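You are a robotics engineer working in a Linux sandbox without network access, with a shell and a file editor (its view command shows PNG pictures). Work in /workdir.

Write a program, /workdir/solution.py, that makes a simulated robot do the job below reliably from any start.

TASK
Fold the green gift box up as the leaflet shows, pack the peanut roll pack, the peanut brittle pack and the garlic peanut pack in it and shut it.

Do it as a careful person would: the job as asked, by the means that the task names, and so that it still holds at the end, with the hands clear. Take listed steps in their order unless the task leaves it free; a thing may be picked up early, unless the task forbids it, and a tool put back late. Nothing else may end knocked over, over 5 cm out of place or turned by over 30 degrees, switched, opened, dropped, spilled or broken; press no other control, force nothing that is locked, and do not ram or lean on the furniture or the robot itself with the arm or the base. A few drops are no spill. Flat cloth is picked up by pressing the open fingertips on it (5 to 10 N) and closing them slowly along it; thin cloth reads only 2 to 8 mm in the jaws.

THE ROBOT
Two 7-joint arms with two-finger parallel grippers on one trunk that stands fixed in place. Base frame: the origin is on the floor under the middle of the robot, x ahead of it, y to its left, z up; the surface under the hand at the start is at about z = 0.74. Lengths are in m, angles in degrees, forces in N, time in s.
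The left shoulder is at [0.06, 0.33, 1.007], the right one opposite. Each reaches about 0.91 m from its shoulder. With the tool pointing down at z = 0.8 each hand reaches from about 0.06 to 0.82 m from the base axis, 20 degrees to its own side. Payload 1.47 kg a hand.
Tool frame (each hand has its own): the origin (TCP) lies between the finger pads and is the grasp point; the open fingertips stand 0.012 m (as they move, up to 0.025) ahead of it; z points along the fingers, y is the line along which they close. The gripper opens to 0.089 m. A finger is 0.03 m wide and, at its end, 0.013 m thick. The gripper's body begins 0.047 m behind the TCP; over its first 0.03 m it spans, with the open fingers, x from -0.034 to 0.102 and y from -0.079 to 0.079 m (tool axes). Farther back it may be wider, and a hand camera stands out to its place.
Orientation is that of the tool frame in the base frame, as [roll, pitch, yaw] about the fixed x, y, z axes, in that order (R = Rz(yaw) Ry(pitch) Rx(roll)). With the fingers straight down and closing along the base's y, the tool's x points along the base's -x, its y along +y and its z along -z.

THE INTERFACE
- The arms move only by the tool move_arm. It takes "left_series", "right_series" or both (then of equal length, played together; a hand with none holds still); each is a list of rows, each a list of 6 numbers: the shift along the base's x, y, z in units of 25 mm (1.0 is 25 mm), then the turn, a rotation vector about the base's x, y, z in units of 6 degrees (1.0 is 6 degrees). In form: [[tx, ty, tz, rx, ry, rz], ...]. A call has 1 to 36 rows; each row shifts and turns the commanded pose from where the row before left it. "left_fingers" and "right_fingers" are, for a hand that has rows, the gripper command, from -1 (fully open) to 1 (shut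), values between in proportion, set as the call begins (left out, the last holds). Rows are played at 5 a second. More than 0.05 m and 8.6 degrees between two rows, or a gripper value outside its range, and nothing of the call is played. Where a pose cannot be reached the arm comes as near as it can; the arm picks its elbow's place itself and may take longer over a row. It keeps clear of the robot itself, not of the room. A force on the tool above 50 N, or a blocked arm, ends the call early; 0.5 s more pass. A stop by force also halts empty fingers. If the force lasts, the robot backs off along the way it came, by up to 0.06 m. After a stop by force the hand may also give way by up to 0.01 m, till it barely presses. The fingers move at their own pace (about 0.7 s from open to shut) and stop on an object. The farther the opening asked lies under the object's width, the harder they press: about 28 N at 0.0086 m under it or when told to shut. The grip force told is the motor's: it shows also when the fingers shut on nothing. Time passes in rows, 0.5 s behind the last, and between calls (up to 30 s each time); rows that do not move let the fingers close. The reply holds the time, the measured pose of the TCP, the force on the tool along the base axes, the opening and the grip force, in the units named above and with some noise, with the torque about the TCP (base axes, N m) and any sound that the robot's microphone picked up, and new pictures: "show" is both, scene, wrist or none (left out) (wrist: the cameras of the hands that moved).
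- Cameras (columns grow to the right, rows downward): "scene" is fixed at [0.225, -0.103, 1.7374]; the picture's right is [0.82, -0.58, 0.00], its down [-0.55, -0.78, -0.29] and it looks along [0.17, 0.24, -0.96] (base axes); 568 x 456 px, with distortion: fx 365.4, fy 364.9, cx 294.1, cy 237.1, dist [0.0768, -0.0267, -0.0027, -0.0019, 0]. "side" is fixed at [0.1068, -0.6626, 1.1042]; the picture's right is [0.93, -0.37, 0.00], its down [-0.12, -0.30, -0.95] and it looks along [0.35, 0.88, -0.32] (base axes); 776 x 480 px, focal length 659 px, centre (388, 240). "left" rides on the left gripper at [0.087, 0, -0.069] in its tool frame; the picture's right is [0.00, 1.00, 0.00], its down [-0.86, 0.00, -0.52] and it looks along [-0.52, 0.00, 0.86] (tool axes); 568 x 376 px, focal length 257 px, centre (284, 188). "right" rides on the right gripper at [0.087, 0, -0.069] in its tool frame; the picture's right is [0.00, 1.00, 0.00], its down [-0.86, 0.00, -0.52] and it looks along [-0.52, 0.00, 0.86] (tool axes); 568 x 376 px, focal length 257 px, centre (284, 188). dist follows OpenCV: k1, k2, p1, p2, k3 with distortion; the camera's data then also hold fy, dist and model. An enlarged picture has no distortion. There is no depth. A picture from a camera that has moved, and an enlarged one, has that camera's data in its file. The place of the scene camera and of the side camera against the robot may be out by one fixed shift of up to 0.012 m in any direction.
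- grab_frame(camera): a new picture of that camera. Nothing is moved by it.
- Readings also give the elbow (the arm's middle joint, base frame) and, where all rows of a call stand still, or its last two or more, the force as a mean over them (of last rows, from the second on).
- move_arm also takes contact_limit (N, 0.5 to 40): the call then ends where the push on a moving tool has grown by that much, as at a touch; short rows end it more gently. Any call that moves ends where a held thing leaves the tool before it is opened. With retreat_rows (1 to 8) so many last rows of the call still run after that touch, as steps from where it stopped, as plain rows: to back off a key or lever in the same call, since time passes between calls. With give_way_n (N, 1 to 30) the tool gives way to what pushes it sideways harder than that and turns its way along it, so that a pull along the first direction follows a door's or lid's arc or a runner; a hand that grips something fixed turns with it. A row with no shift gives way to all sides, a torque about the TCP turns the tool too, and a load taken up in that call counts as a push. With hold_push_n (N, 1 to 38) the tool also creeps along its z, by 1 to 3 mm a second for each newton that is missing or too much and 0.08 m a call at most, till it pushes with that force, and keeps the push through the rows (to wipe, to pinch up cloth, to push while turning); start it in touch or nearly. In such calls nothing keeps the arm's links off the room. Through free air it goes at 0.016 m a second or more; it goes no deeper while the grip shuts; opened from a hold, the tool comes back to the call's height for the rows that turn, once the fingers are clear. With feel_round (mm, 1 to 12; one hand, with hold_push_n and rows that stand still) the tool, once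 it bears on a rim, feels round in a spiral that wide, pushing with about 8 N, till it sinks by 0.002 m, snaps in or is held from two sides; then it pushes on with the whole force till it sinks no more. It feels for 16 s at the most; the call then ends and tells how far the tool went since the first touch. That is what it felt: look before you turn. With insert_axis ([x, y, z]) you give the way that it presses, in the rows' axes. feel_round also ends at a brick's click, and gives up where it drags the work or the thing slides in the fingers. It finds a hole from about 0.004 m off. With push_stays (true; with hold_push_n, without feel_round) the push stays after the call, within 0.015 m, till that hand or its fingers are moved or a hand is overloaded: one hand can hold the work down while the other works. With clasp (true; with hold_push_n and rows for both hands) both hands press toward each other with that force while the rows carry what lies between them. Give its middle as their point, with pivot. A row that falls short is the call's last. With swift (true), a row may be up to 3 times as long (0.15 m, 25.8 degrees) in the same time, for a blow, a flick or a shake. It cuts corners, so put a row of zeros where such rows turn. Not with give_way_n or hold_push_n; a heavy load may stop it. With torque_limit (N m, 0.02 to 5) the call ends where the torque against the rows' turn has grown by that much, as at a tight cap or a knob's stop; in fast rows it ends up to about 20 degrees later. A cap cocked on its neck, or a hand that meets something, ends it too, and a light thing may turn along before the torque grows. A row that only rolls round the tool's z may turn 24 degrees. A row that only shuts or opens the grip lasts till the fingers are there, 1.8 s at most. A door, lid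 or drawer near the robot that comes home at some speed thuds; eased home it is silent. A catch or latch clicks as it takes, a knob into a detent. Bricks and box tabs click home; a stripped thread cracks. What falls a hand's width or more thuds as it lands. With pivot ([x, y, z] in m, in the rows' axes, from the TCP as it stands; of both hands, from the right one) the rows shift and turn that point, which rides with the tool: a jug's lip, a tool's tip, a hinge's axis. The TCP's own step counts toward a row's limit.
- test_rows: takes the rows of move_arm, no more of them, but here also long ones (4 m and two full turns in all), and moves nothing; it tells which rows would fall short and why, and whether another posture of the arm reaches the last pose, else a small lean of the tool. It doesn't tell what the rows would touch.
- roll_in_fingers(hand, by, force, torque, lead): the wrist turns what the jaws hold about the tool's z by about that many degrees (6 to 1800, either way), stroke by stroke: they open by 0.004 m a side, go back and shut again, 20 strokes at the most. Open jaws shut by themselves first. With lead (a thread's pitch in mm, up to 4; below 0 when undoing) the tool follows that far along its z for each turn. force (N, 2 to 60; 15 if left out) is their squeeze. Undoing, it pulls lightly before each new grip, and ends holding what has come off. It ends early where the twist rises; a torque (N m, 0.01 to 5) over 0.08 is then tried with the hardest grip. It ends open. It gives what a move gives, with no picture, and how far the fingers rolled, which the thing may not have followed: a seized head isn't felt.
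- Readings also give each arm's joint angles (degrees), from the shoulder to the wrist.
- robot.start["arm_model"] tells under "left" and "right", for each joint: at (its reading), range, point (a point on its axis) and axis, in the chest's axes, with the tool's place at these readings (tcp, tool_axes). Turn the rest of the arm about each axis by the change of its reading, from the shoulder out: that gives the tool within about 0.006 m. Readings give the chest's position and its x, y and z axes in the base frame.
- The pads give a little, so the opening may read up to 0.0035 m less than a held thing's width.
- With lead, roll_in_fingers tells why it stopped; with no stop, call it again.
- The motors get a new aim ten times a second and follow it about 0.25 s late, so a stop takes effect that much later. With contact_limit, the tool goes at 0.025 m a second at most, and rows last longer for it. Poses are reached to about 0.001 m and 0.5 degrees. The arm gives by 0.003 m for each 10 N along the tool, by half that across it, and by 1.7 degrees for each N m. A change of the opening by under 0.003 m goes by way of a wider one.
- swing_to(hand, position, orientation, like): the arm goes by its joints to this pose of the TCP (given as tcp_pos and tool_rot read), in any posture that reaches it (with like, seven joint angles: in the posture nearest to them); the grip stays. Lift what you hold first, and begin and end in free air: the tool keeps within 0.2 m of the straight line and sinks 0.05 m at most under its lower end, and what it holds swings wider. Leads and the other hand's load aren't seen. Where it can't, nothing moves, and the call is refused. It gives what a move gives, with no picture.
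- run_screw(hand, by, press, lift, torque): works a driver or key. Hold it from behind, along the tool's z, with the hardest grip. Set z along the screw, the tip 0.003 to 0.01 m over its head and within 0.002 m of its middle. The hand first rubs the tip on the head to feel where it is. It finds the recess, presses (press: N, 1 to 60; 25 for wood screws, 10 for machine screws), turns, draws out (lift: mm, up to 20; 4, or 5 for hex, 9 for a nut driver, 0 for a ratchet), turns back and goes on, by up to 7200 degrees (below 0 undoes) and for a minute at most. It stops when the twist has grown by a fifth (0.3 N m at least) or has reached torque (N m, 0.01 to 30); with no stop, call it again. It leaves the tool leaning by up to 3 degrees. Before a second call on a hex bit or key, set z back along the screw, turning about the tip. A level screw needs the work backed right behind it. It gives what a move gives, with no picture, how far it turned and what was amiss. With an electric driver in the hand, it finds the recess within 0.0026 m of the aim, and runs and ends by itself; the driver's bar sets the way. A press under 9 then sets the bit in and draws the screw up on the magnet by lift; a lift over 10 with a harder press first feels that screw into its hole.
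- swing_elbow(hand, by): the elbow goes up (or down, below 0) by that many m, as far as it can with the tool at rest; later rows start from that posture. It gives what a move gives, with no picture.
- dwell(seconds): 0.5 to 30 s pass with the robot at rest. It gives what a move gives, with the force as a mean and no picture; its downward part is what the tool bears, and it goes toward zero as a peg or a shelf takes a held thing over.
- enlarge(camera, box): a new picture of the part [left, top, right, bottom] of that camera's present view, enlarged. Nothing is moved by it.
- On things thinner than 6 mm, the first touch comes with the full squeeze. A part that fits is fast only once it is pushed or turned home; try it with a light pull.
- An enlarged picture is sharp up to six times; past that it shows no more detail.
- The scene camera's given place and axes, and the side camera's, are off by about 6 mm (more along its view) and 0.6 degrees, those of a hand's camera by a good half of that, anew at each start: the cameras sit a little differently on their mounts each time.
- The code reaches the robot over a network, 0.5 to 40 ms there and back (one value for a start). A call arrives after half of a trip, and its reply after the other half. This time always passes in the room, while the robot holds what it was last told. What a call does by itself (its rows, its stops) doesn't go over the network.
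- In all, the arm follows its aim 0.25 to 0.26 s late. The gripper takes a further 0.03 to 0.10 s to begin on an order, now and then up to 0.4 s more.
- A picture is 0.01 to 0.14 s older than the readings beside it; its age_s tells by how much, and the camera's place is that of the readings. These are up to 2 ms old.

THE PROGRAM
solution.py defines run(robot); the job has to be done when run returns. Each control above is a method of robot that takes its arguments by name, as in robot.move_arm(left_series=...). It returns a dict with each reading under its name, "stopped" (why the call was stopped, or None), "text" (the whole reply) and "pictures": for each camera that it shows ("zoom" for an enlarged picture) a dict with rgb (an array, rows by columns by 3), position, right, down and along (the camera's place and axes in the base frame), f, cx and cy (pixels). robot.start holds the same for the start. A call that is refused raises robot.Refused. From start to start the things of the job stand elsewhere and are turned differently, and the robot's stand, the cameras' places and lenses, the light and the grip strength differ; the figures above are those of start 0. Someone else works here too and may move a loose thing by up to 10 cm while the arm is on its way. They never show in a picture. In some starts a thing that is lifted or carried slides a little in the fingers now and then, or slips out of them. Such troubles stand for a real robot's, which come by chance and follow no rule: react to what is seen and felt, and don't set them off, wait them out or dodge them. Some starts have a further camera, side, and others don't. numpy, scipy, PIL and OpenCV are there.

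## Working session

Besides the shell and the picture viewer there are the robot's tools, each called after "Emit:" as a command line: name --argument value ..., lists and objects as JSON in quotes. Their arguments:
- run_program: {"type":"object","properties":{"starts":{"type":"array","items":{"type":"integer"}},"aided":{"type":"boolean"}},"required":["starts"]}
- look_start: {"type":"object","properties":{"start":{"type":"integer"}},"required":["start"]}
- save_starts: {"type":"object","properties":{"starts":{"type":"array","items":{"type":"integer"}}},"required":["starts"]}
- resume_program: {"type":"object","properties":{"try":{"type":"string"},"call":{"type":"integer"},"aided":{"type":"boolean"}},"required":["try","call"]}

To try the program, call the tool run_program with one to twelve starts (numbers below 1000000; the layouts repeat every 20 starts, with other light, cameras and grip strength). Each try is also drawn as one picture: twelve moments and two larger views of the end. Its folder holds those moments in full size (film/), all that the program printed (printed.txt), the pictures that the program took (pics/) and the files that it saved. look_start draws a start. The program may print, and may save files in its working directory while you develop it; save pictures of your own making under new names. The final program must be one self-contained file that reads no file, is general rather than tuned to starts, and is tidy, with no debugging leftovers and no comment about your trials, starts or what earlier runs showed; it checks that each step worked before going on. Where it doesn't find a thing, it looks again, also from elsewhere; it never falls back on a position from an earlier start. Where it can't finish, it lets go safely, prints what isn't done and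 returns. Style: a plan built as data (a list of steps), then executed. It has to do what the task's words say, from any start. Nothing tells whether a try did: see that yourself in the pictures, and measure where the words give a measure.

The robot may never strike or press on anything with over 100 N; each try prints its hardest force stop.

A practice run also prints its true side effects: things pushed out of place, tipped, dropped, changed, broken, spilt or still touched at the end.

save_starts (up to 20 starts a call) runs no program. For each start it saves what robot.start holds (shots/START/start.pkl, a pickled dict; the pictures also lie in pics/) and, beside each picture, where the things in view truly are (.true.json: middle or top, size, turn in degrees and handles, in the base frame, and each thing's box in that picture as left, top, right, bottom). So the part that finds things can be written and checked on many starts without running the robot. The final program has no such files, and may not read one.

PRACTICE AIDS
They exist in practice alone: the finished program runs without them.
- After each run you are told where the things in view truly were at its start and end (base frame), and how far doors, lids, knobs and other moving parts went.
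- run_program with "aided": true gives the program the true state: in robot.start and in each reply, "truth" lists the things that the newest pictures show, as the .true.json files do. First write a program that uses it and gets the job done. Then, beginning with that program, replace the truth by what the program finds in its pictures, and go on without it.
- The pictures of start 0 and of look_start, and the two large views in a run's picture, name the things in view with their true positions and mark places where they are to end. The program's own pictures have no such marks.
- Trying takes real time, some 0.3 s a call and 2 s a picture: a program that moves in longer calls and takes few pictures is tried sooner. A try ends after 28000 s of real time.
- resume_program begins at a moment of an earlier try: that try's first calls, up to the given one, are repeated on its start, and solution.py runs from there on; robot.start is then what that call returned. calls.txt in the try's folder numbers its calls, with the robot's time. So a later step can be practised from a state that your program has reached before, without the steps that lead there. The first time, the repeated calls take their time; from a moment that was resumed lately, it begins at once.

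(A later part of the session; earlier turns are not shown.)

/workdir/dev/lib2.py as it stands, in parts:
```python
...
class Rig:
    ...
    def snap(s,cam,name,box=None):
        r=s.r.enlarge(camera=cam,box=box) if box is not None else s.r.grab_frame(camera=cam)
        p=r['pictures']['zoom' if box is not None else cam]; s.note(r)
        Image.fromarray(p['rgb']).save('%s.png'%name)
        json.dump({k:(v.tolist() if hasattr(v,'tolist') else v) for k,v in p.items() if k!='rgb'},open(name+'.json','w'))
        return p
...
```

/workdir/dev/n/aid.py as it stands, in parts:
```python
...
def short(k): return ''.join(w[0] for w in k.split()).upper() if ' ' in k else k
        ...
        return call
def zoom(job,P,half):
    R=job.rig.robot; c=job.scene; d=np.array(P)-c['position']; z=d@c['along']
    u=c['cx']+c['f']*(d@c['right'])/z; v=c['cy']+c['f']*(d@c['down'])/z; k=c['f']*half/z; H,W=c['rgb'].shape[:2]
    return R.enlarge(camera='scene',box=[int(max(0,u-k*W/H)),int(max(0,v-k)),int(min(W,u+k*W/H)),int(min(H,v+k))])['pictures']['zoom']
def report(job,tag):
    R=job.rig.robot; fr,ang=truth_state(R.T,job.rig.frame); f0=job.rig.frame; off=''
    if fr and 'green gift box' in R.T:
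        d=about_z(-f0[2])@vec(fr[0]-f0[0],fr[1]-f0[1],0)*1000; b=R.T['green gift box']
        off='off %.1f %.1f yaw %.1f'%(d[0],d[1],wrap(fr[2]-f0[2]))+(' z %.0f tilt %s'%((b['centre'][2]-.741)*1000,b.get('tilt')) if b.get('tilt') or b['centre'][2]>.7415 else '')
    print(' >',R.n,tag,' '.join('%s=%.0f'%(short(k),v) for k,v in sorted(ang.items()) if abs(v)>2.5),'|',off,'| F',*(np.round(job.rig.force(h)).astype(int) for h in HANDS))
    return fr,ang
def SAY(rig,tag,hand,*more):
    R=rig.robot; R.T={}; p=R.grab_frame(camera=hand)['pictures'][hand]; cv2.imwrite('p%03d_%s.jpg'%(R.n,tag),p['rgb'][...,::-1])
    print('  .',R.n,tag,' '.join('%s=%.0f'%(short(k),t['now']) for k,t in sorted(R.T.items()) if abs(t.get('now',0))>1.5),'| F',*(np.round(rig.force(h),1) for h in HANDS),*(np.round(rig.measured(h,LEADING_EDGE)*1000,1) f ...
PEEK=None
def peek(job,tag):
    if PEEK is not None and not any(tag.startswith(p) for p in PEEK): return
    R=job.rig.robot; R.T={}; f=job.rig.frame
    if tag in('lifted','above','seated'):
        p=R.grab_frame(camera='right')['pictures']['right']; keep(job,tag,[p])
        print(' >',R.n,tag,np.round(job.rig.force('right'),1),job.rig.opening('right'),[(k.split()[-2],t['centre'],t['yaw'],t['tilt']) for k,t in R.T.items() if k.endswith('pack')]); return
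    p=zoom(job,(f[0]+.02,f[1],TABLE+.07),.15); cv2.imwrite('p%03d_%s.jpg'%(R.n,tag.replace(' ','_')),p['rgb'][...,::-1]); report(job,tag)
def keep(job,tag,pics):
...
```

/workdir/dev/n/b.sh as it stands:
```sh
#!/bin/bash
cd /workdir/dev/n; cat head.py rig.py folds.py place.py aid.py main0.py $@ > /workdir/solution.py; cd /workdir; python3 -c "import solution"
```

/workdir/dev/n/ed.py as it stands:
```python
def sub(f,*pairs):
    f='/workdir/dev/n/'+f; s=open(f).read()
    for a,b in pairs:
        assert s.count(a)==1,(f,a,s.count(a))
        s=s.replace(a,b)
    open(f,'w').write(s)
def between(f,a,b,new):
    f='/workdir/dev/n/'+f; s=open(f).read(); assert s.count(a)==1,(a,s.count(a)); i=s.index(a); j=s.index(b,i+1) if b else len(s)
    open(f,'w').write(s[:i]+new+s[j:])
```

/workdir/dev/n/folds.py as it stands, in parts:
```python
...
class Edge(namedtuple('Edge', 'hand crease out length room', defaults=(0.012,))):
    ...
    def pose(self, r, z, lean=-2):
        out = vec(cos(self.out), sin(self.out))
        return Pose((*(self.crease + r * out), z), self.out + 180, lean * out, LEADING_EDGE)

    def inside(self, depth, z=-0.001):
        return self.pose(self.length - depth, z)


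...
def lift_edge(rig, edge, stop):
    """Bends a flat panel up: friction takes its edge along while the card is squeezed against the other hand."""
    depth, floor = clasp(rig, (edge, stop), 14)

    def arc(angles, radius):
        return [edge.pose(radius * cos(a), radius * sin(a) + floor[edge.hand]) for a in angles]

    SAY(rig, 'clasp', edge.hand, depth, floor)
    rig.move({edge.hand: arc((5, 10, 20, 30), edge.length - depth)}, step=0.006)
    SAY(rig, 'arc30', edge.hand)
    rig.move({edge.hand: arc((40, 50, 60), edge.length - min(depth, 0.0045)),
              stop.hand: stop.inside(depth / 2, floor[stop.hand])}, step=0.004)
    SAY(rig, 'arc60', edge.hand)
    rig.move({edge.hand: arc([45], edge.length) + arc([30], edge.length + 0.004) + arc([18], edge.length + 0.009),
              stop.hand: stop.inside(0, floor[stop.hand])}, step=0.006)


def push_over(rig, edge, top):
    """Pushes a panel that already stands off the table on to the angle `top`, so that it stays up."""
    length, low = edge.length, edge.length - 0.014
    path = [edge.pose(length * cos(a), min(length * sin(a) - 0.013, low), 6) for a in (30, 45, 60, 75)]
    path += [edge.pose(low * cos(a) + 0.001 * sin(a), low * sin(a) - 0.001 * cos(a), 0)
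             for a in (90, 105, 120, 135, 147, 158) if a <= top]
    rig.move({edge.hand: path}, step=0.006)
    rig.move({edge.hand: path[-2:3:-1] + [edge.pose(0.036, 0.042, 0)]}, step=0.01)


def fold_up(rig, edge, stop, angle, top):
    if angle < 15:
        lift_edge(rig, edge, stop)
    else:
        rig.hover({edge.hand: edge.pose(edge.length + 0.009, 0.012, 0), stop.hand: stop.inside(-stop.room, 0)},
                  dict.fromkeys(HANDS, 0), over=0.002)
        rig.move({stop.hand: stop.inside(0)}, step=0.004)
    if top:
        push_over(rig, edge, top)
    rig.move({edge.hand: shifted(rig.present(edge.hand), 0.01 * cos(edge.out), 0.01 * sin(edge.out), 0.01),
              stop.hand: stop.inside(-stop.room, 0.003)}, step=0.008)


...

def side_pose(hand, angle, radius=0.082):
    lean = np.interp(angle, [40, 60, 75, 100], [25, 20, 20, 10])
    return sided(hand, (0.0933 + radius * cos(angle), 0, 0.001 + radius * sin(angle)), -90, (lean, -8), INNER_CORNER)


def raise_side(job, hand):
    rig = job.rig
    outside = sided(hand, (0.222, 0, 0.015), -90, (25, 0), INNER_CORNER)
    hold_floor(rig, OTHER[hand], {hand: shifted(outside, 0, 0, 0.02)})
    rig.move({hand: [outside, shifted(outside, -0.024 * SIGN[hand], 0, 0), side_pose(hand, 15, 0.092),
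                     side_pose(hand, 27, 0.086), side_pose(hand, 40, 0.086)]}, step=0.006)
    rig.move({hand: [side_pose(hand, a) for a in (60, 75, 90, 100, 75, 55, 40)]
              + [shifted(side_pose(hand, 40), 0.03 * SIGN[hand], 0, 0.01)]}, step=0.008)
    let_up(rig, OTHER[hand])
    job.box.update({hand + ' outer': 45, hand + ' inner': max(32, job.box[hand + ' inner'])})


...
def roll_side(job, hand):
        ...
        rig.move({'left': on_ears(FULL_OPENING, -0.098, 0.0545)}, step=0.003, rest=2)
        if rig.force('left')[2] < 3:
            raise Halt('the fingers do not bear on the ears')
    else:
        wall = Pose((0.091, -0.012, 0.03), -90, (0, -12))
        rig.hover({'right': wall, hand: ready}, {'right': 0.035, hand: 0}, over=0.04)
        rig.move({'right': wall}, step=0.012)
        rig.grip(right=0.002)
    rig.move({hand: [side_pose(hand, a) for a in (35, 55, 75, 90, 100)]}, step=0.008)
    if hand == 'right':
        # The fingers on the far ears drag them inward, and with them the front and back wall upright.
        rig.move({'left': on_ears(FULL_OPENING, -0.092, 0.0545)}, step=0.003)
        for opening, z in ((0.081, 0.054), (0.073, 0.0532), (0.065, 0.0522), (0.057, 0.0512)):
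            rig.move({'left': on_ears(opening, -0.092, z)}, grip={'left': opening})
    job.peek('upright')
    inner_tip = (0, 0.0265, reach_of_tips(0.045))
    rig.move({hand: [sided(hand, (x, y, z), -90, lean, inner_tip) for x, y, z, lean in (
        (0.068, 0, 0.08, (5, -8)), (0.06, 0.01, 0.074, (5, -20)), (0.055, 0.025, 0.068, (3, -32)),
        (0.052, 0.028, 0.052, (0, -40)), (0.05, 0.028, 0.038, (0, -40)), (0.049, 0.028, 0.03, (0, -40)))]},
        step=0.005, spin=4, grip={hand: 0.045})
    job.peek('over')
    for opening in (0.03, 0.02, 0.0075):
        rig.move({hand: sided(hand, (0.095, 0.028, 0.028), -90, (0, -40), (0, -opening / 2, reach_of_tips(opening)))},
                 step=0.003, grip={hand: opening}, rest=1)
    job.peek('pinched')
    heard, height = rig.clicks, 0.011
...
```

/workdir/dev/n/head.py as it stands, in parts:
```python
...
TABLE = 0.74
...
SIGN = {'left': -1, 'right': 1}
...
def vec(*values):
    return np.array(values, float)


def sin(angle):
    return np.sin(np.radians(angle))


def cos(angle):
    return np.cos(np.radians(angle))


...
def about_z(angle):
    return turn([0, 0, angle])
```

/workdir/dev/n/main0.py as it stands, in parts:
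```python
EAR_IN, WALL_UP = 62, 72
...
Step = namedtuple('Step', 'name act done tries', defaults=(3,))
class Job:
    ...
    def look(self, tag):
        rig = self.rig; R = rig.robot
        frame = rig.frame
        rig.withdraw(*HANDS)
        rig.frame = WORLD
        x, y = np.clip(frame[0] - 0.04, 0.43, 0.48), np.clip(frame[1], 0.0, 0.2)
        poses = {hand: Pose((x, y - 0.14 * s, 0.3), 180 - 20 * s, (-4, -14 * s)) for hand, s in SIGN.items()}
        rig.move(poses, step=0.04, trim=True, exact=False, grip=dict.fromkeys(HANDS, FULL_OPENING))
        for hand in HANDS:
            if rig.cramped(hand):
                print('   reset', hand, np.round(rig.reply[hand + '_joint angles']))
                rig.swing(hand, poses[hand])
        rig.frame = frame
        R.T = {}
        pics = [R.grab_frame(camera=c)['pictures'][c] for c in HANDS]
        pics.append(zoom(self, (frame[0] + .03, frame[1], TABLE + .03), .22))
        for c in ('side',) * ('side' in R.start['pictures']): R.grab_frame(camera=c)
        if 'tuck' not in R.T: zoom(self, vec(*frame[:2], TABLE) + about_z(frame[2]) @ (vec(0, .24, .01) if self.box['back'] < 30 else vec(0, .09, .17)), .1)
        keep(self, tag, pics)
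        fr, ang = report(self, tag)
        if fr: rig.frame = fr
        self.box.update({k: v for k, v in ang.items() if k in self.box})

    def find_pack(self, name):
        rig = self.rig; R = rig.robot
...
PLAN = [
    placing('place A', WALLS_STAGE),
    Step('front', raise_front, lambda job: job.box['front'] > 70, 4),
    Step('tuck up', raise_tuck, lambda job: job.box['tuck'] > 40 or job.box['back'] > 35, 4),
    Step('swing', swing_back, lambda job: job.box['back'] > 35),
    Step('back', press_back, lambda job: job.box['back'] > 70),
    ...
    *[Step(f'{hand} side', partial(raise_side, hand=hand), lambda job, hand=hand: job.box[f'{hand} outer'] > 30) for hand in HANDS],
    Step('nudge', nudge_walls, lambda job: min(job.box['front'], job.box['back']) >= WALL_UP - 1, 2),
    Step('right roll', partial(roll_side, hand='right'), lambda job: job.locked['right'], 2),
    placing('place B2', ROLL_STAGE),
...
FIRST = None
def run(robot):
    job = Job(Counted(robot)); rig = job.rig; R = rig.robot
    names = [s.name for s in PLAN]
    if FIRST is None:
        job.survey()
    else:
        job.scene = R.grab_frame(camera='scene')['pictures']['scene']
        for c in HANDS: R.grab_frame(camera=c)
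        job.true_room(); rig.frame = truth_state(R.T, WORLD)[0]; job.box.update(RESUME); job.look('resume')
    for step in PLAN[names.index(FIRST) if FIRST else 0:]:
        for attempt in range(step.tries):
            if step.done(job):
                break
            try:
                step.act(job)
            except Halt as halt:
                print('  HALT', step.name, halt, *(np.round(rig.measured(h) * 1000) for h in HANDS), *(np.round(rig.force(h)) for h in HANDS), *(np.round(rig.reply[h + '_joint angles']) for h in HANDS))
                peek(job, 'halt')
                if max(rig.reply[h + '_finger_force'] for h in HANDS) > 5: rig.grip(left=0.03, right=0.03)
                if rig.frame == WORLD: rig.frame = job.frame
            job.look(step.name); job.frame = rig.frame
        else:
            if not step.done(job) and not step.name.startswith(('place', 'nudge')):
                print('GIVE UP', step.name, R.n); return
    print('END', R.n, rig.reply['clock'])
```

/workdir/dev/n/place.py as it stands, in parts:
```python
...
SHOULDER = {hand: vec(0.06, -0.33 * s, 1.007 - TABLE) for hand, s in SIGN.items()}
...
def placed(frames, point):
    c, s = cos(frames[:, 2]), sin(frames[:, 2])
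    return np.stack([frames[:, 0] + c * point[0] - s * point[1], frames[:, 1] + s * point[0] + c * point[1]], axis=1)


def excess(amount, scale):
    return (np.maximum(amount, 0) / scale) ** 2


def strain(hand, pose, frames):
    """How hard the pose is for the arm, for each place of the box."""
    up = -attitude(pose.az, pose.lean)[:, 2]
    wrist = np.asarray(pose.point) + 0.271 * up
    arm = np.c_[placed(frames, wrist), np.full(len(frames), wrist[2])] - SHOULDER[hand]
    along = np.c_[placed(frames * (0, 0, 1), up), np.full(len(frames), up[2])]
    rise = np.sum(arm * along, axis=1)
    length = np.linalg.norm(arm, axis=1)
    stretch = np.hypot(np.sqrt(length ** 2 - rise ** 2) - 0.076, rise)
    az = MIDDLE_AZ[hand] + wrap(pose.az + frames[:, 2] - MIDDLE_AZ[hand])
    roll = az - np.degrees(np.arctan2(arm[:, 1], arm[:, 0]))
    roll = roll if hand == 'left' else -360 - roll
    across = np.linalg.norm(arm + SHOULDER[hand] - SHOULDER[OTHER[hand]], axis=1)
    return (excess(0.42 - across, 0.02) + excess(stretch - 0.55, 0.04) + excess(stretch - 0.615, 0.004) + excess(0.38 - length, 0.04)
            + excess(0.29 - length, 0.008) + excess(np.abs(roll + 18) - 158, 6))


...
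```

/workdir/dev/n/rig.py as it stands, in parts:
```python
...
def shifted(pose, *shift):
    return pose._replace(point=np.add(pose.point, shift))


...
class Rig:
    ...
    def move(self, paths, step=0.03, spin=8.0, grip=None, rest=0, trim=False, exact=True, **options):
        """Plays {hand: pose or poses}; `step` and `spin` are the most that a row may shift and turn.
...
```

View /workdir/v/m.png

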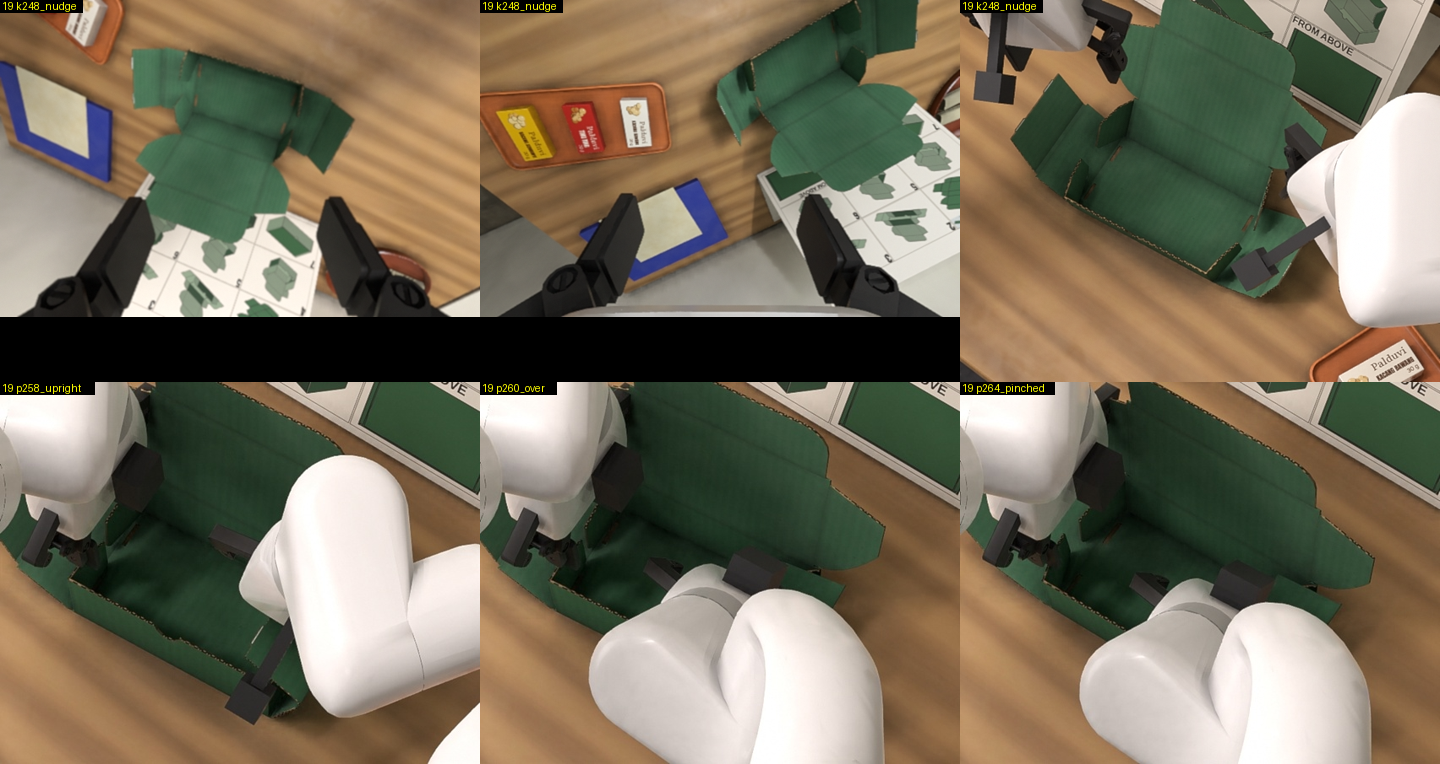

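```bash
cd /workdir; sed -n 1,60p dev/g5.py | cut -c1-250; grep -v '^ ' runs/042_start25/printed.txt | cut -c1-170 | head -14; for r in 039 038; do grep -v '^ ' runs/${r}_start*/printed.txt | cut -c1-170 | head -24; done
```

```text
import os
VAR=int(os.getcwd().split('start')[-1])//20 if 'start' in os.getcwd() else 0
def wipe(g,h):
    s=1 if h=='right' else -1; az=-360 if s>0 else 180; t=(0,0,tip(0.08))
    g.go(**{h:[g.at((s*0.2,0,0.15),az,t=t),g.at((s*0.096,-0.002,0.13),az,t=t),g.at((s*0.096,-0.002,0.066),az,t=t)],h[0]+'f':gw(0.08)},w=8); g.trim(h)
    g.go(**{h:g.at((s*0.096,-0.002,0.056),az,t=t)},v=0.003)
    g.look('w0',(0,0,0.04),0.1,'side',fix=True)
def wipe2(g,h):
    for w in (0.073,0.066,0.059,0.052):
        g.grip(**{h:w})
    g.look('w1',(0,0,0.04),0.1,'side',fix=True)
def edgeR(g):
    P=lambda x,z,l=-2: ((x,0,z),-180,(l,0),E)
    R=lambda *a: sides(g,*P(*a))['right']; L=lambda *a: sides(g,*P(*a))['left']
    both(g,[P(0.224,0.1),P(0.224,0.01)]); g.trim('left','right'); both(g,[P(0.224,-0.001)],v=0.003)
    d=clasp(g,lambda d: sides(g,*P(0.211-d,-0.001)),0,13)
    A=lift(lambda r,z,a: R(0.155+r,z,a),0.056,d)
    g.go(right=A[0],v=0.006)
    g.go(right=A[1],left=L(0.211-d/2,-0.001),v=0.004)
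    g.go(right=A[2],left=L(0.211,-0.001),v=0.006)
    g.go(left=[L(0.22,0.003),L(0.22,0.12)],right=R(0.225,0.06,0)); g.trim('left','right'); g.look('edgeR',half=0.2,fix=True)
def edgeL(g):
    P=lambda x,z,l=-2: ((x,0,z),-180,(l,0),E)
    L=lambda *a: sides(g,*P(*a))['left']
    H=lambda x,z: g.at((x,-0.005,z),-90,(0,-8),(0,-0.035,tip(0.07)))
    g.go(left=g.here('left',(0,0,0.012)),v=0.004); g.trim('left'); g.go(left=g.here('left',(0,0,0.06)))
    g.go(left=[L(0.224,0.13),L(0.224,0.01)],right=H(0.105,0.09),lf=1,rf=gw(0.07),w=8); g.trim('left','right'); g.look('preL',half=0.2,fix=True)
    g.go(left=L(0.224,-0.001),right=H(0.105,0.006),v=0.012); g.go(right=[H(0.096,0.006),H(0.096,0.002)],v=0.003)
    d=clasp(g,lambda d: dict(left=L(0.211-d,-0.001),right=H(0.094-d,0.002)),0,13)
    A=lift(lambda r,z,a: L(0.155+r,z,a),0.056,d)
    g.go(left=A[0],v=0.006)
    g.go(left=A[1],right=H(0.094-d/2,0.002),v=0.004)
    g.go(left=A[2]+[L(0.225,0.06,0)],right=H(0.094,0.001),v=0.006); g.trim('left'); g.look('edgeL',half=0.2,fix=True)

def raise_(g,h):
    s=1 if h=='right' else -1
    def go(L,**k): g.go(**{h:[sides(g,*a)[h] for a in L]},**k)
    K=(0,0.013,0.02)
    arc=lambda a,l,r=0.082: ((0.0933+r*cos(a),0,0.001+r*sin(a)),-90,(l,-8),K)
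    if s>0: baseholder(g,'left')
    go([((0.225,0,0.06),-90,(25,0),K),((0.218,0,0.015),-90,(25,0),K)],w=8); g.trim(h)
    go([((0.198,0,0.015),-90,(25,0),K),arc(15,25,0.092),arc(27,25,0.086),arc(40,25,0.086)],v=0.006)
    go([arc(60,20),arc(75,20),arc(90,15),arc(100,10)],v=0.008)
    if s>0: go([arc(75,20),arc(55,25)],v=0.008); unhold(g,'left'); g.look('x',half=0.2,fix=True)
def roll(g,h,LEAN=40):
    s=1 if h=='right' else -1
    S=((s*0.09,0,0.05),0.08,'side'); n=h[0]
    def go(L,**k): g.go(**{h:[sides(g,*a)[h] for a in L]},**k)
    f=h[0]+'f'; K=(0,0.013,0.02)
    arc=lambda a,l,r=0.082: ((0.0933+r*cos(a),0,0.001+r*sin(a)),-90,(l,-8),K)
    if s>0: wipe(g,'left'); go([arc(75,20),arc(90,15),arc(100,10)],v=0.008); wipe2(g,'left')
    w=0.045; T=(0,w/2+0.004,tip(w))
    def I(x,z,l=5,y=0,m=8): return ((x,y,z),-90,(l,-m),T)
    go([I(0.068,0.08),I(0.06,0.074,5,0.01,20),I(0.055,0.068,3,0.025,32)],v=0.005,w=4,**{f:gw(w)})
    go([I(0.052,0.052,0,0.028,LEAN),I(0.05,0.038,0,0.028,LEAN),I(0.049,0.03,0,0.028,LEAN)],v=0.005,w=4); g.look(n+'f_low',*S)
    TL=0
    for w in (0.03,0.02,0.0075):
        go([((0.0950,0.028,0.028),-90,(0,-LEAN),(0,-w/2,tip(w)))]*2,v=0.003,**{f:gw(w)})
    g.look(n+'g_07',*S); g.say('g')
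    Q=lambda y,z,l,x=0.0912: ((x,y,z),-90,(TL,-l),(0,0,0.0244))
== fix done, call 2, c=(0.4523,0.1219),yaw=-89.70 [ -64   43   97  132  -49   65 -118] [ -52   51   78  139  -71   28 -104]
g l [-84.6  -0.9  50.9] F[-0.3 -0.8  8. ] w0.054 r [90.8 26.9 28.2] F[ 0.7 -0.  -0.6] w0.008
== rollR done, call 60, c=(0.4544,0.1330),yaw=-87.82 [-121   -5  137  140    6   37  102] [ -16   40   71  114  -56   58 -100]
== fix done, call 2, c=(0.4523,0.1219),yaw=-89.70 [ -64   43   97  132  -49   65 -118] [ -52   51   78  139  -71   28 -104]
g l [-85.1  -1.4  50.6] F[-0.3 -1.2  9.1] w0.053 r [90.6 26.8 27.4] F[-1.6 -0.6 -0.2] w0.009
FAILED rollR no click [-119.4, -5.5, 135.7, 140.1, 6.6, 36.9, 101.5] [-15.4, 40.7, 70.7, 113.1, -56.3, 58.1, -98.9]
at l [-88.    0.9  51.8] F[-0.1  0.8  3.6] w0.052 r [86.3 12.  90.2] F[0.7 0.2 0.2] w0.040
runs/038_start25/printed.txt:== carry done, call 13, c=(0.4398,0.1206),yaw=-90.27 [-123   30  125  133  -26   68 -133] [ -77   20  112  124  -21   66 -106]
runs/038_start25/printed.txt:== front done, call 31, c=(0.4375,0.1207),yaw=-90.22 [   0   70   45   51  -46   71 -144] [ -80  -37  132  115   41   48 -153]
runs/038_start25/printed.txt:== back done, call 79, c=(0.4320,0.1190),yaw=-89.28 [-117   38  122  134  -33   72 -127] [ -80   22  114  126  -22   65 -105]
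runs/038_start25/printed.txt:== earsL done, call 104, c=(0.4316,0.1191),yaw=-89.06 [-104   56  118  132  -47   85 -115] [ -80   21  114  125  -22   66 -105]
runs/038_start25/printed.txt:== earsR done, call 132, c=(0.4329,0.1173),yaw=-89.26 [-104   55  118  132  -47   84 -115] [-65  40 108 123 -39  75 -91]
runs/038_start25/printed.txt:== edgeR done, call 152, c=(0.4333,0.1160),yaw=-89.07 [-107   38  109  142  -44   62  -58] [-46  24  75 134 -34  45 -37]
runs/038_start25/printed.txt:[ 1.  -1.6  1.2]
runs/038_start25/printed.txt:[-0.6 -0.5  1.5]
runs/038_start25/printed.txt:[ 1.1 -1.7  5. ]
runs/038_start25/printed.txt:[ 2.8 -2.3  8.5]
runs/038_start25/printed.txt:[ 0.9 -1.9 10. ]
runs/038_start25/printed.txt:FAILED rollR no click [-118.1, -1.6, 135.6, 144.3, 1.8, 34.6, 106.8] [-18.6, 38.1, 73.5, 118.0, -55.8, 56.9, -96.0]
runs/038_start25/printed.txt:at l [-93.3  -7.2  49.9] F[-0.2 -0.4  7.3] w0.050 r [ 85.6 -22.2  90.5] F[ 0.7 -0.1  0.1] w0.040
runs/038_start5/printed.txt:== carry done, call 13, c=(0.4400,0.1200),yaw=-90.08 [-123   31  125  133  -27   68 -132] [ -77   21  112  124  -22   66 -105]
runs/038_start5/printed.txt:== front done, call 31, c=(0.4392,0.1201),yaw=-90.03 [   1   71   45   50  -45   71 -145] [ -79  -37  130  115   42   48 -153]
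runs/038_start5/printed.txt:== back done, call 79, c=(0.4316,0.1199),yaw=-89.04 [-118   38  122  134  -33   72 -127] [ -80   21  114  125  -22   66 -105]
runs/038_start5/printed.txt:== earsL done, call 104, c=(0.4320,0.1193),yaw=-88.85 [-103   58  118  132  -49   86 -113] [ -80   22  115  126  -22   66 -105]
runs/038_start5/printed.txt:== earsR done, call 132, c=(0.4330,0.1191),yaw=-88.84 [-103   58  118  132  -48   86 -113] [-65  39 107 123 -39  75 -92]
runs/038_start5/printed.txt:== edgeR done, call 150, c=(0.4337,0.1173),yaw=-88.66 [-106   41  109  142  -46   64  -56] [-46  24  75 134 -34  45 -37]
runs/038_start5/printed.txt:FAILED rollR stopped in row 10 (right hand): the force on the tool passed its limit at 54 N (the readings are from after the stop); the comman
runs/038_start5/printed.txt:at l [-85.    2.7  54. ] F[-1.   0.4  4.6] w0.049 r [76.5  2.3 51.2] F[-0.1  1.5 -0.5] w0.066
```

```bash
cd /workdir; grep -E '^ +[0-9>]|^ *[a-zA-Z_0-9]+ .*=' runs/038_start25/printed.txt | grep -v '^==' | sed -n '8,34p' | cut -c1-160; echo; grep '=' runs/042_start25/printed.txt | head -8 | cut -c1-160;  grep '=' runs/038_start5/printed.txt | tail -7 | cut -c1-160
```

```text
 > edgeR LBE=73 LFE=72 RBE=72 RFE=78 RIW=25 | off 1.3 0.3 yaw 0.2 z 0 tilt 0 | F [-0.2 -0.5 -0.1] [-0.7 -1.   0.1]
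 > rb_40 BW=75 FW=76 LBE=73 LFE=72 RBE=72 RFE=78 RIW=44 ROW=21 RWT=8 | off 0.0 0.9 yaw 0.3 z 0 tilt 0 | F [-2.7 -1.5 12.1] [ 0.5 -0.3 -0.5]
 > rc_105 BW=69 FW=73 LBE=73 LFE=72 RBE=85 RFE=86 RIW=58 ROW=80 RWT=12 | off 0.0 1.1 yaw 0.0 z 0 tilt 0 | F [-2.4 -0.1 11.5] [ 0.9 -1.1  1.6]
 > x BW=69 LBE=73 RBE=72 RFE=78 RIW=32 ROW=45 RWT=2 TF=6 | off -2.2 0.9 yaw -0.4 z 0 tilt 0 | F [0.2 0.7 0.1] [ 1.1 -0.9  0.1]
 > w0 FW=75 LBE=72 LFE=72 RBE=72 RFE=78 RIW=31 ROW=40 RWT=2 | off -6.1 -0.2 yaw -0.6 z 0 tilt 0 | F [-1.4  0.6  6.2] [ 0.4  0.6 -0.4]
 > w1 LBE=73 LFE=74 RBE=90 RFE=90 RIW=39 ROW=90 RWT=5 | off -0.1 0.1 yaw -0.0 z 0 tilt 0 | F [-0.5 -0.7 10.6] [-0.4 -0.8  0.5]
 > rf_low BW=83 FW=92 LBE=73 LFE=74 RBE=90 RFE=90 RIW=123 ROW=90 RWT=9 | off 0.2 -0.2 yaw 0.0 z 0 tilt 0 | F [-0.8 -1.3 11.9] [ 0.1 -0.   0.8]
 > rg_07 LBE=71 LFE=73 LOW=2 RBE=90 RFE=90 RIW=125 ROW=90 RWT=49 | off 1.5 -0.8 yaw -0.8 z 2 tilt 1 | F [-1.9 -1.6 11.6] [-0.2  1.   0.6]
 > rh_lean FW=91 LBE=81 LFE=76 LOW=3 RBE=90 RFE=90 RIW=125 ROW=90 RWT=54 | off 0.3 15.6 yaw 5.7 z 5 tilt 3 | F [1.2 0.9 8.6] [-1.9 -3.6 -1.8]
 > ri_22 FW=91 LBE=79 LFE=72 RBE=90 RFE=90 RIW=125 ROW=90 RWT=55 | off 0.5 16.0 yaw 5.6 z 2 tilt 1 | F [ 0.2 -0.7  9.1] [ 1.  -1.6  1.2]
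 > ri_18 FW=91 LBE=78 LFE=70 RBE=90 RFE=90 RIW=125 ROW=90 RWT=55 | off 0.4 15.8 yaw 5.5 z 1 tilt 1 | F [ 1.8 -0.   9.7] [-0.6 -0.5  1.5]
 > ri_15 FW=91 LBE=77 LFE=69 RBE=90 RFE=90 RIW=124 ROW=90 RWT=55 | off 0.4 15.8 yaw 5.5 z 0 tilt 0 | F [ 1.1 -0.   8.6] [ 1.1 -1.7  5. ]
 > ri_12 FW=91 LBE=77 LFE=69 RBE=90 RFE=90 RIW=124 ROW=90 RWT=55 | off 0.4 16.1 yaw 5.5 z 0 tilt 0 | F [ 1.5 -0.1  9.2] [ 2.8 -2.3  8.5]
 > ri_10 FW=91 LBE=77 LFE=69 RBE=90 RFE=90 RIW=124 ROW=90 RWT=55 | off 0.4 16.1 yaw 5.5 z 0 tilt 0 | F [ 0.5 -0.1  9.9] [ 0.9 -1.9 10. ]
 > rj_up FW=90 LBE=76 LFE=69 LOW=5 RBE=90 RFE=90 RIW=124 ROW=90 RWT=55 | off 3.6 16.4 yaw 5.2 z 8 tilt 5 | F [-1.6  0.6  8.4] [-0.5 -0.7 -2.3]
 > rk_open LBE=75 LFE=69 LOW=4 RBE=89 RFE=89 RIW=114 ROW=89 RWT=42 | off 3.6 16.4 yaw 5.2 z 6 tilt 4 | F [ 1.1 -0.5  6.6] [-0.1 -0.1  0.9]
 > rl_out LBE=74 LFE=68 LOW=4 RBE=84 RFE=88 RIW=76 ROW=51 RWT=31 | off 3.9 16.0 yaw 5.0 z 6 tilt 4 | F [-0.2 -0.4  7.3] [ 0.7 -0.   0.1]

 > start FW=74 LFE=88 RFE=87 RIW=36 ROW=40 RWT=2 | off -1.5 20.3 yaw -0.7 z 0 tilt 0 | F [-0.6  0.7 -0.2] [ 0.7 -0.6  0.3]
== fix done, call 2, c=(0.4523,0.1219),yaw=-89.70 [ -64   43   97  132  -49   65 -118] [ -52   51   78  139  -71   28 -104]
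 > w0 FW=78 LFE=86 RFE=87 RIW=35 ROW=35 RWT=2 | off -8.5 0.4 yaw -1.1 z 0 tilt 0 | F [0.  0.6 2.5] [ 0.2 -1.1  0.1]
 > w1 FW=92 LFE=88 RFE=89 RIW=45 ROW=88 RWT=5 | off -2.0 2.9 yaw 2.2 z 0 tilt 0 | F [-0.9 -0.4  9.2] [0.3 0.  0. ]
 > rf_low FW=92 LFE=88 RFE=90 RIW=126 ROW=90 RWT=9 | off 0.1 0.3 yaw 0.1 z 0 tilt 0 | F [-1.2 -1.3  8. ] [-1.2  0.2 -0.5]
 > rg_07 FW=92 LFE=87 RFE=90 RIW=130 ROW=90 RWT=47 | off 0.8 -0.3 yaw -0.4 z 0 tilt 0 | F [-0.3 -0.8  8. ] [ 0.7 -0.  -0.6]
 > ri_15 FW=92 LFE=89 RFE=90 RIW=118 ROW=90 RWT=61 | off -0.3 -0.4 yaw 0.3 z 0 tilt 0 | F [-0.1  1.4  3.9] [ 4.4 -3.4 11.3]
 > ri_11 FW=91 LFE=89 RFE=90 RIW=109 ROW=90 RWT=70 | off -0.3 -0.4 yaw 0.3 z 0 tilt 0 | F [-0.5  0.9  3.6] [ 4.6 -4.5 16.6]
== earsR done, call 132, c=(0.4330,0.1191),yaw=-88.84 [-103   58  118  132  -48   86 -113] [-65  39 107 123 -39  75 -92]
 > edgeR LBE=73 LFE=74 RBE=72 RFE=74 RIW=23 | off 1.8 0.6 yaw 0.2 z 0 tilt 0 | F [0.7 0.2 0.9] [ 0.1 -0.6 -0.1]
== edgeR done, call 150, c=(0.4337,0.1173),yaw=-88.66 [-106   41  109  142  -46   64  -56] [-46  24  75 134 -34  45 -37]
 > w0 BW=74 FW=76 LBE=74 LFE=76 RIW=23 | off -0.2 0.1 yaw 0.0 z 0 tilt 0 | F [ 0.1 -0.4  5.3] [-0.1 -0.6  0.2]
 > rb_40 FW=77 LBE=88 LFE=94 RBE=72 RFE=74 RIW=47 ROW=12 RWT=11 | off -9.4 -0.2 yaw -0.5 z 0 tilt 0 | F [0.1 0.9 4.6] [ 0.7  0.2 -0.5]
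 > rc_105 LBE=88 LFE=96 RBE=79 RFE=80 RIW=78 ROW=58 RWT=12 | off -9.5 -1.5 yaw -0.9 z 0 tilt 0 | F [0.  0.2 5.1] [0.5 0.4 0.3]
 > w1 LBE=90 LFE=95 RBE=87 RFE=89 RIW=79 ROW=57 RWT=11 | off -9.5 -1.5 yaw -0.9 z 0 tilt 0 | F [-0.4 -4.  12. ] [-0.2 -0.9  0.9]
```

```bash
cd /workdir; python3 -c "
import pickle,numpy as np
s=pickle.load(open('shots/0/start.pkl','rb'))
m=s['arm_model']['left']
J=m['joints'] if 'joints' in m else m
print(type(m), list(m.keys()) if isinstance(m,dict) else '')
P=[np.array(j['point']) for j in J]
for j in J: print(j)
print([round(np.linalg.norm(P[i+1]-P[i]),4) for i in range(6)])
print(m['tcp'])
"
```

```text
<class 'dict'> ['at', 'range', 'point', 'axis', 'slides', 'tcp', 'tool_axes']Traceback (most recent call last):
  File "<string>", line 7, in <module>
    P=[np.array(j['point']) for j in J]
                ~^^^^^^^^^
TypeError: string indices must be integers, not 'str'
```

```bash
cd /workdir; python3 -c "
import pickle,numpy as np
s=pickle.load(open('shots/0/start.pkl','rb'))
for h in ('left','right'):
  m=s['arm_model'][h]
  P=np.array(m['point']); A=np.array(m['axis'])
  print(m['range'],m['at']); print(np.round(np.c_[P,A],3)); print([round(np.linalg.norm(P[i+1]-P[i]),4) for i in range(6)], m['tcp'])
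"
```

```text
[[-175.0, 175.0], [-116.0, 118.0], [-175.0, 175.0], [-3.0, 181.0], [-175.0, 175.0], [-95.0, 178.0], [-175.0, 175.0]] [105.31, -33.27, -76.22, 118.07, -33.68, 73.85, -137.84]
[[ 0.06   0.33   0.     0.     0.    -1.   ]
 [ 0.06   0.33   0.     0.964 -0.264  0.   ]
 [ 0.102  0.485  0.245 -0.145 -0.529 -0.836]
 [ 0.149  0.462  0.252  0.444  0.72  -0.533]
 [ 0.435  0.26   0.218 -0.712  0.645  0.278]
 [ 0.435  0.26   0.218  0.671  0.741  0.   ]
 [ 0.491  0.209  0.122 -0.     0.     1.   ]]
[np.float64(0.0), np.float64(0.293), np.float64(0.0525), np.float64(0.3511), np.float64(0.0), np.float64(0.1232)] [0.4912, 0.2094, -0.0282]
[[-175.0, 175.0], [-116.0, 118.0], [-175.0, 175.0], [-3.0, 181.0], [-175.0, 175.0], [-95.0, 178.0], [-175.0, 175.0]] [83.35, -17.48, -50.38, 117.37, -13.89, 74.44, -141.88]
[[ 0.06  -0.33   0.     0.     0.     1.   ]
 [ 0.06  -0.33   0.    -0.993  0.116  0.   ]
 [ 0.05  -0.417  0.28  -0.035 -0.298  0.954]
 [ 0.094 -0.39   0.29  -0.548  0.804  0.231]
 [ 0.381 -0.189  0.27   0.758  0.594 -0.268]
 [ 0.381 -0.189  0.27  -0.617  0.787  0.   ]
 [ 0.44  -0.142  0.173 -0.     0.    -1.   ]]
[np.float64(0.0), np.float64(0.293), np.float64(0.0525), np.float64(0.3512), np.float64(0.0), np.float64(0.1232)] [0.4404, -0.1421, 0.0233]
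```

```bash
cd /workdir/dev/n; python3 - <<'E'
from ed import *
sub('place.py',("    return (excess(0.42 - across, 0.02) +","    near = np.linalg.norm(placed(frames, pose.point) - SHOULDER[hand][:2], axis=1)\n    return (excess(0.42 - across, 0.02) + excess(0.36 - near, 0.008) +"))
sub('folds.py',("""    rig.move({edge.hand: arc([45], edge.length) + arc([30], edge.length + 0.004) + arc([18], edge.length + 0.009),
              stop.hand: stop.inside(0, floor[stop.hand])}, step=0.006)
""","""    rig.move({edge.hand: arc([58], edge.length + 0.004) + arc([48], edge.length + 0.018),
              stop.hand: stop.inside(0, floor[stop.hand])}, step=0.005)
"""),
("""    path = [edge.pose(length * cos(a), min(length * sin(a) - 0.013, low), 6) for a in (30, 45, 60, 75)]
""","""    rig.move({edge.hand: [edge.pose(length + 0.018, 0.045, 0), edge.pose(length + 0.018, 0.011, 6)]}, step=0.015)
    path = [edge.pose(length * cos(a), min(length * sin(a) - 0.013, low), 6) for a in (30, 45, 60, 75)]
"""),
("edge.pose(edge.length + 0.009, 0.012, 0), stop.hand","edge.pose(edge.length + 0.018, 0.045, 0), stop.hand"),
("""def side_pose(hand, angle, radius=0.082):
    lean""","""def side_pose(hand, angle, radius=None):
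    radius = radius or np.interp(angle, [15, 27, 40, 60], [0.092, 0.082, 0.066, 0.05])
    lean"""),
("""    rig.move({hand: [outside, shifted(outside, -0.024 * SIGN[hand], 0, 0), side_pose(hand, 15, 0.092),
                     side_pose(hand, 27, 0.086), side_pose(hand, 40, 0.086)]}, step=0.006)
    rig.move({hand: [side_pose(hand, a) for a in (60, 75, 90, 100, 75, 55, 40)]
              + [shifted(side_pose(hand, 40), 0.03 * SIGN[hand], 0, 0.01)]}, step=0.008)
""","""    rig.move({hand: [outside, shifted(outside, -0.024 * SIGN[hand], 0, 0)]
              + [side_pose(hand, a) for a in (15, 27, 40, 60, 75, 88)]}, step=0.006)
    job.peek('raised')
    rig.move({hand: [side_pose(hand, a) for a in (75, 55, 40)] + [shifted(side_pose(hand, 40), 0.03 * SIGN[hand], 0, 0.01)]},
             step=0.01)
"""),
("side_pose(hand, a) for a in (35, 55, 75, 90, 100)]}, step=0.008)","side_pose(hand, a) for a in (35, 48, 60, 75, 89)]}, step=0.008)\n    job.peek('stood')"),
("((0.081, 0.054), (0.073, 0.0532), (0.065, 0.0522), (0.057, 0.0512))","((0.081, 0.0535), (0.073, 0.052), (0.064, 0.0505), (0.055, 0.0495))"),
("""    job.peek('upright')
""","""    job.peek('upright')
    rig.move({hand: [side_pose(hand, 91, 0.068), side_pose(hand, 102, 0.082)]}, step=0.006)
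    job.peek('atop')
"""))
sub('main0.py',("    Step('nudge', nudge_walls, lambda job: min(job.box['front'], job.box['back']) >= WALL_UP - 1, 2),\n",""),
("        if 'tuck' not in R.T: zoom(","        if 'tuck' not in R.T and self.box['back'] < 30 < self.box['front']: zoom("),("vec(0, .09, .17)), .1)","vec(0, .09, .17)), .06)"),
("""        self.box.update({k: v for k, v in ang.items() if k in self.box})
""","""        self.box.update({k: v for k, v in ang.items() if k in self.box})
        if tag == 'swing' and 'back' in ang and ang['back'] < 20 and 'tuck' not in ang: self.box['tuck'] = 0
"""),
("""    for step in PLAN[names.index(FIRST) if FIRST else 0:]:
        for attempt""","""    for step in PLAN[names.index(FIRST) if FIRST else 0:]:
        for attempt"""))
sub('aid.py',("    print(' >',R.n,tag,' '.join('%s=%.0f'%(short(k),v) for k,v in sorted(ang.items()) if abs(v)>2.5)","""    for k in ('lid','left wing','right wing','tuck'):
        if k in R.T and 'back' not in ang and 'centre' in R.T[k] and ang[k]<20:
            f=fr or f0; q=about_z(-f[2])@(vec(*R.T[k]['centre'])-vec(f[0],f[1],TABLE)); ang['back']=np.degrees(np.arctan2(q[2],q[1]-.0535))-(ang[k]*.14 if k=='tuck' else 0)
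    print(' >',R.n,tag,' '.join('%s=%.0f'%(short(k),v) for k,v in sorted(ang.items()) if abs(v)>2.5)"""),
("p['rgb'][...,::-1]); report(job,tag)","p['rgb'][...,::-1])\n    if 'side' in R.start['pictures']: cv2.imwrite('s%03d_%s.jpg'%(R.n,tag.replace(' ','_')),zoom(job,(f[0]+.02,f[1],TABLE+.07),.12,'side')['rgb'][...,::-1])\n    report(job,tag)"),
("def zoom(job,P,half):\n    R=job.rig.robot; c=job.scene;","def zoom(job,P,half,cam='scene'):\n    R=job.rig.robot; c=job.scene if cam=='scene' else R.start['pictures'][cam];"),("camera='scene',box","camera=cam,box"),
("def SAY(rig,tag,hand,*more):\n","def SAY(rig,tag,hand,*more):\n    if tag!='arc60': return\n"))
E
./b.sh; cd /workdir; for s in $(seq 0 19); do ls shots/$s/pics/*side.png 2>/dev/null | cut -d/ -f2; done | tr '\n' ' '
```

```text
0 1 2 3 4 5 6 7 8 9 10 11 12 13 14 15 16 17 18 19 
```

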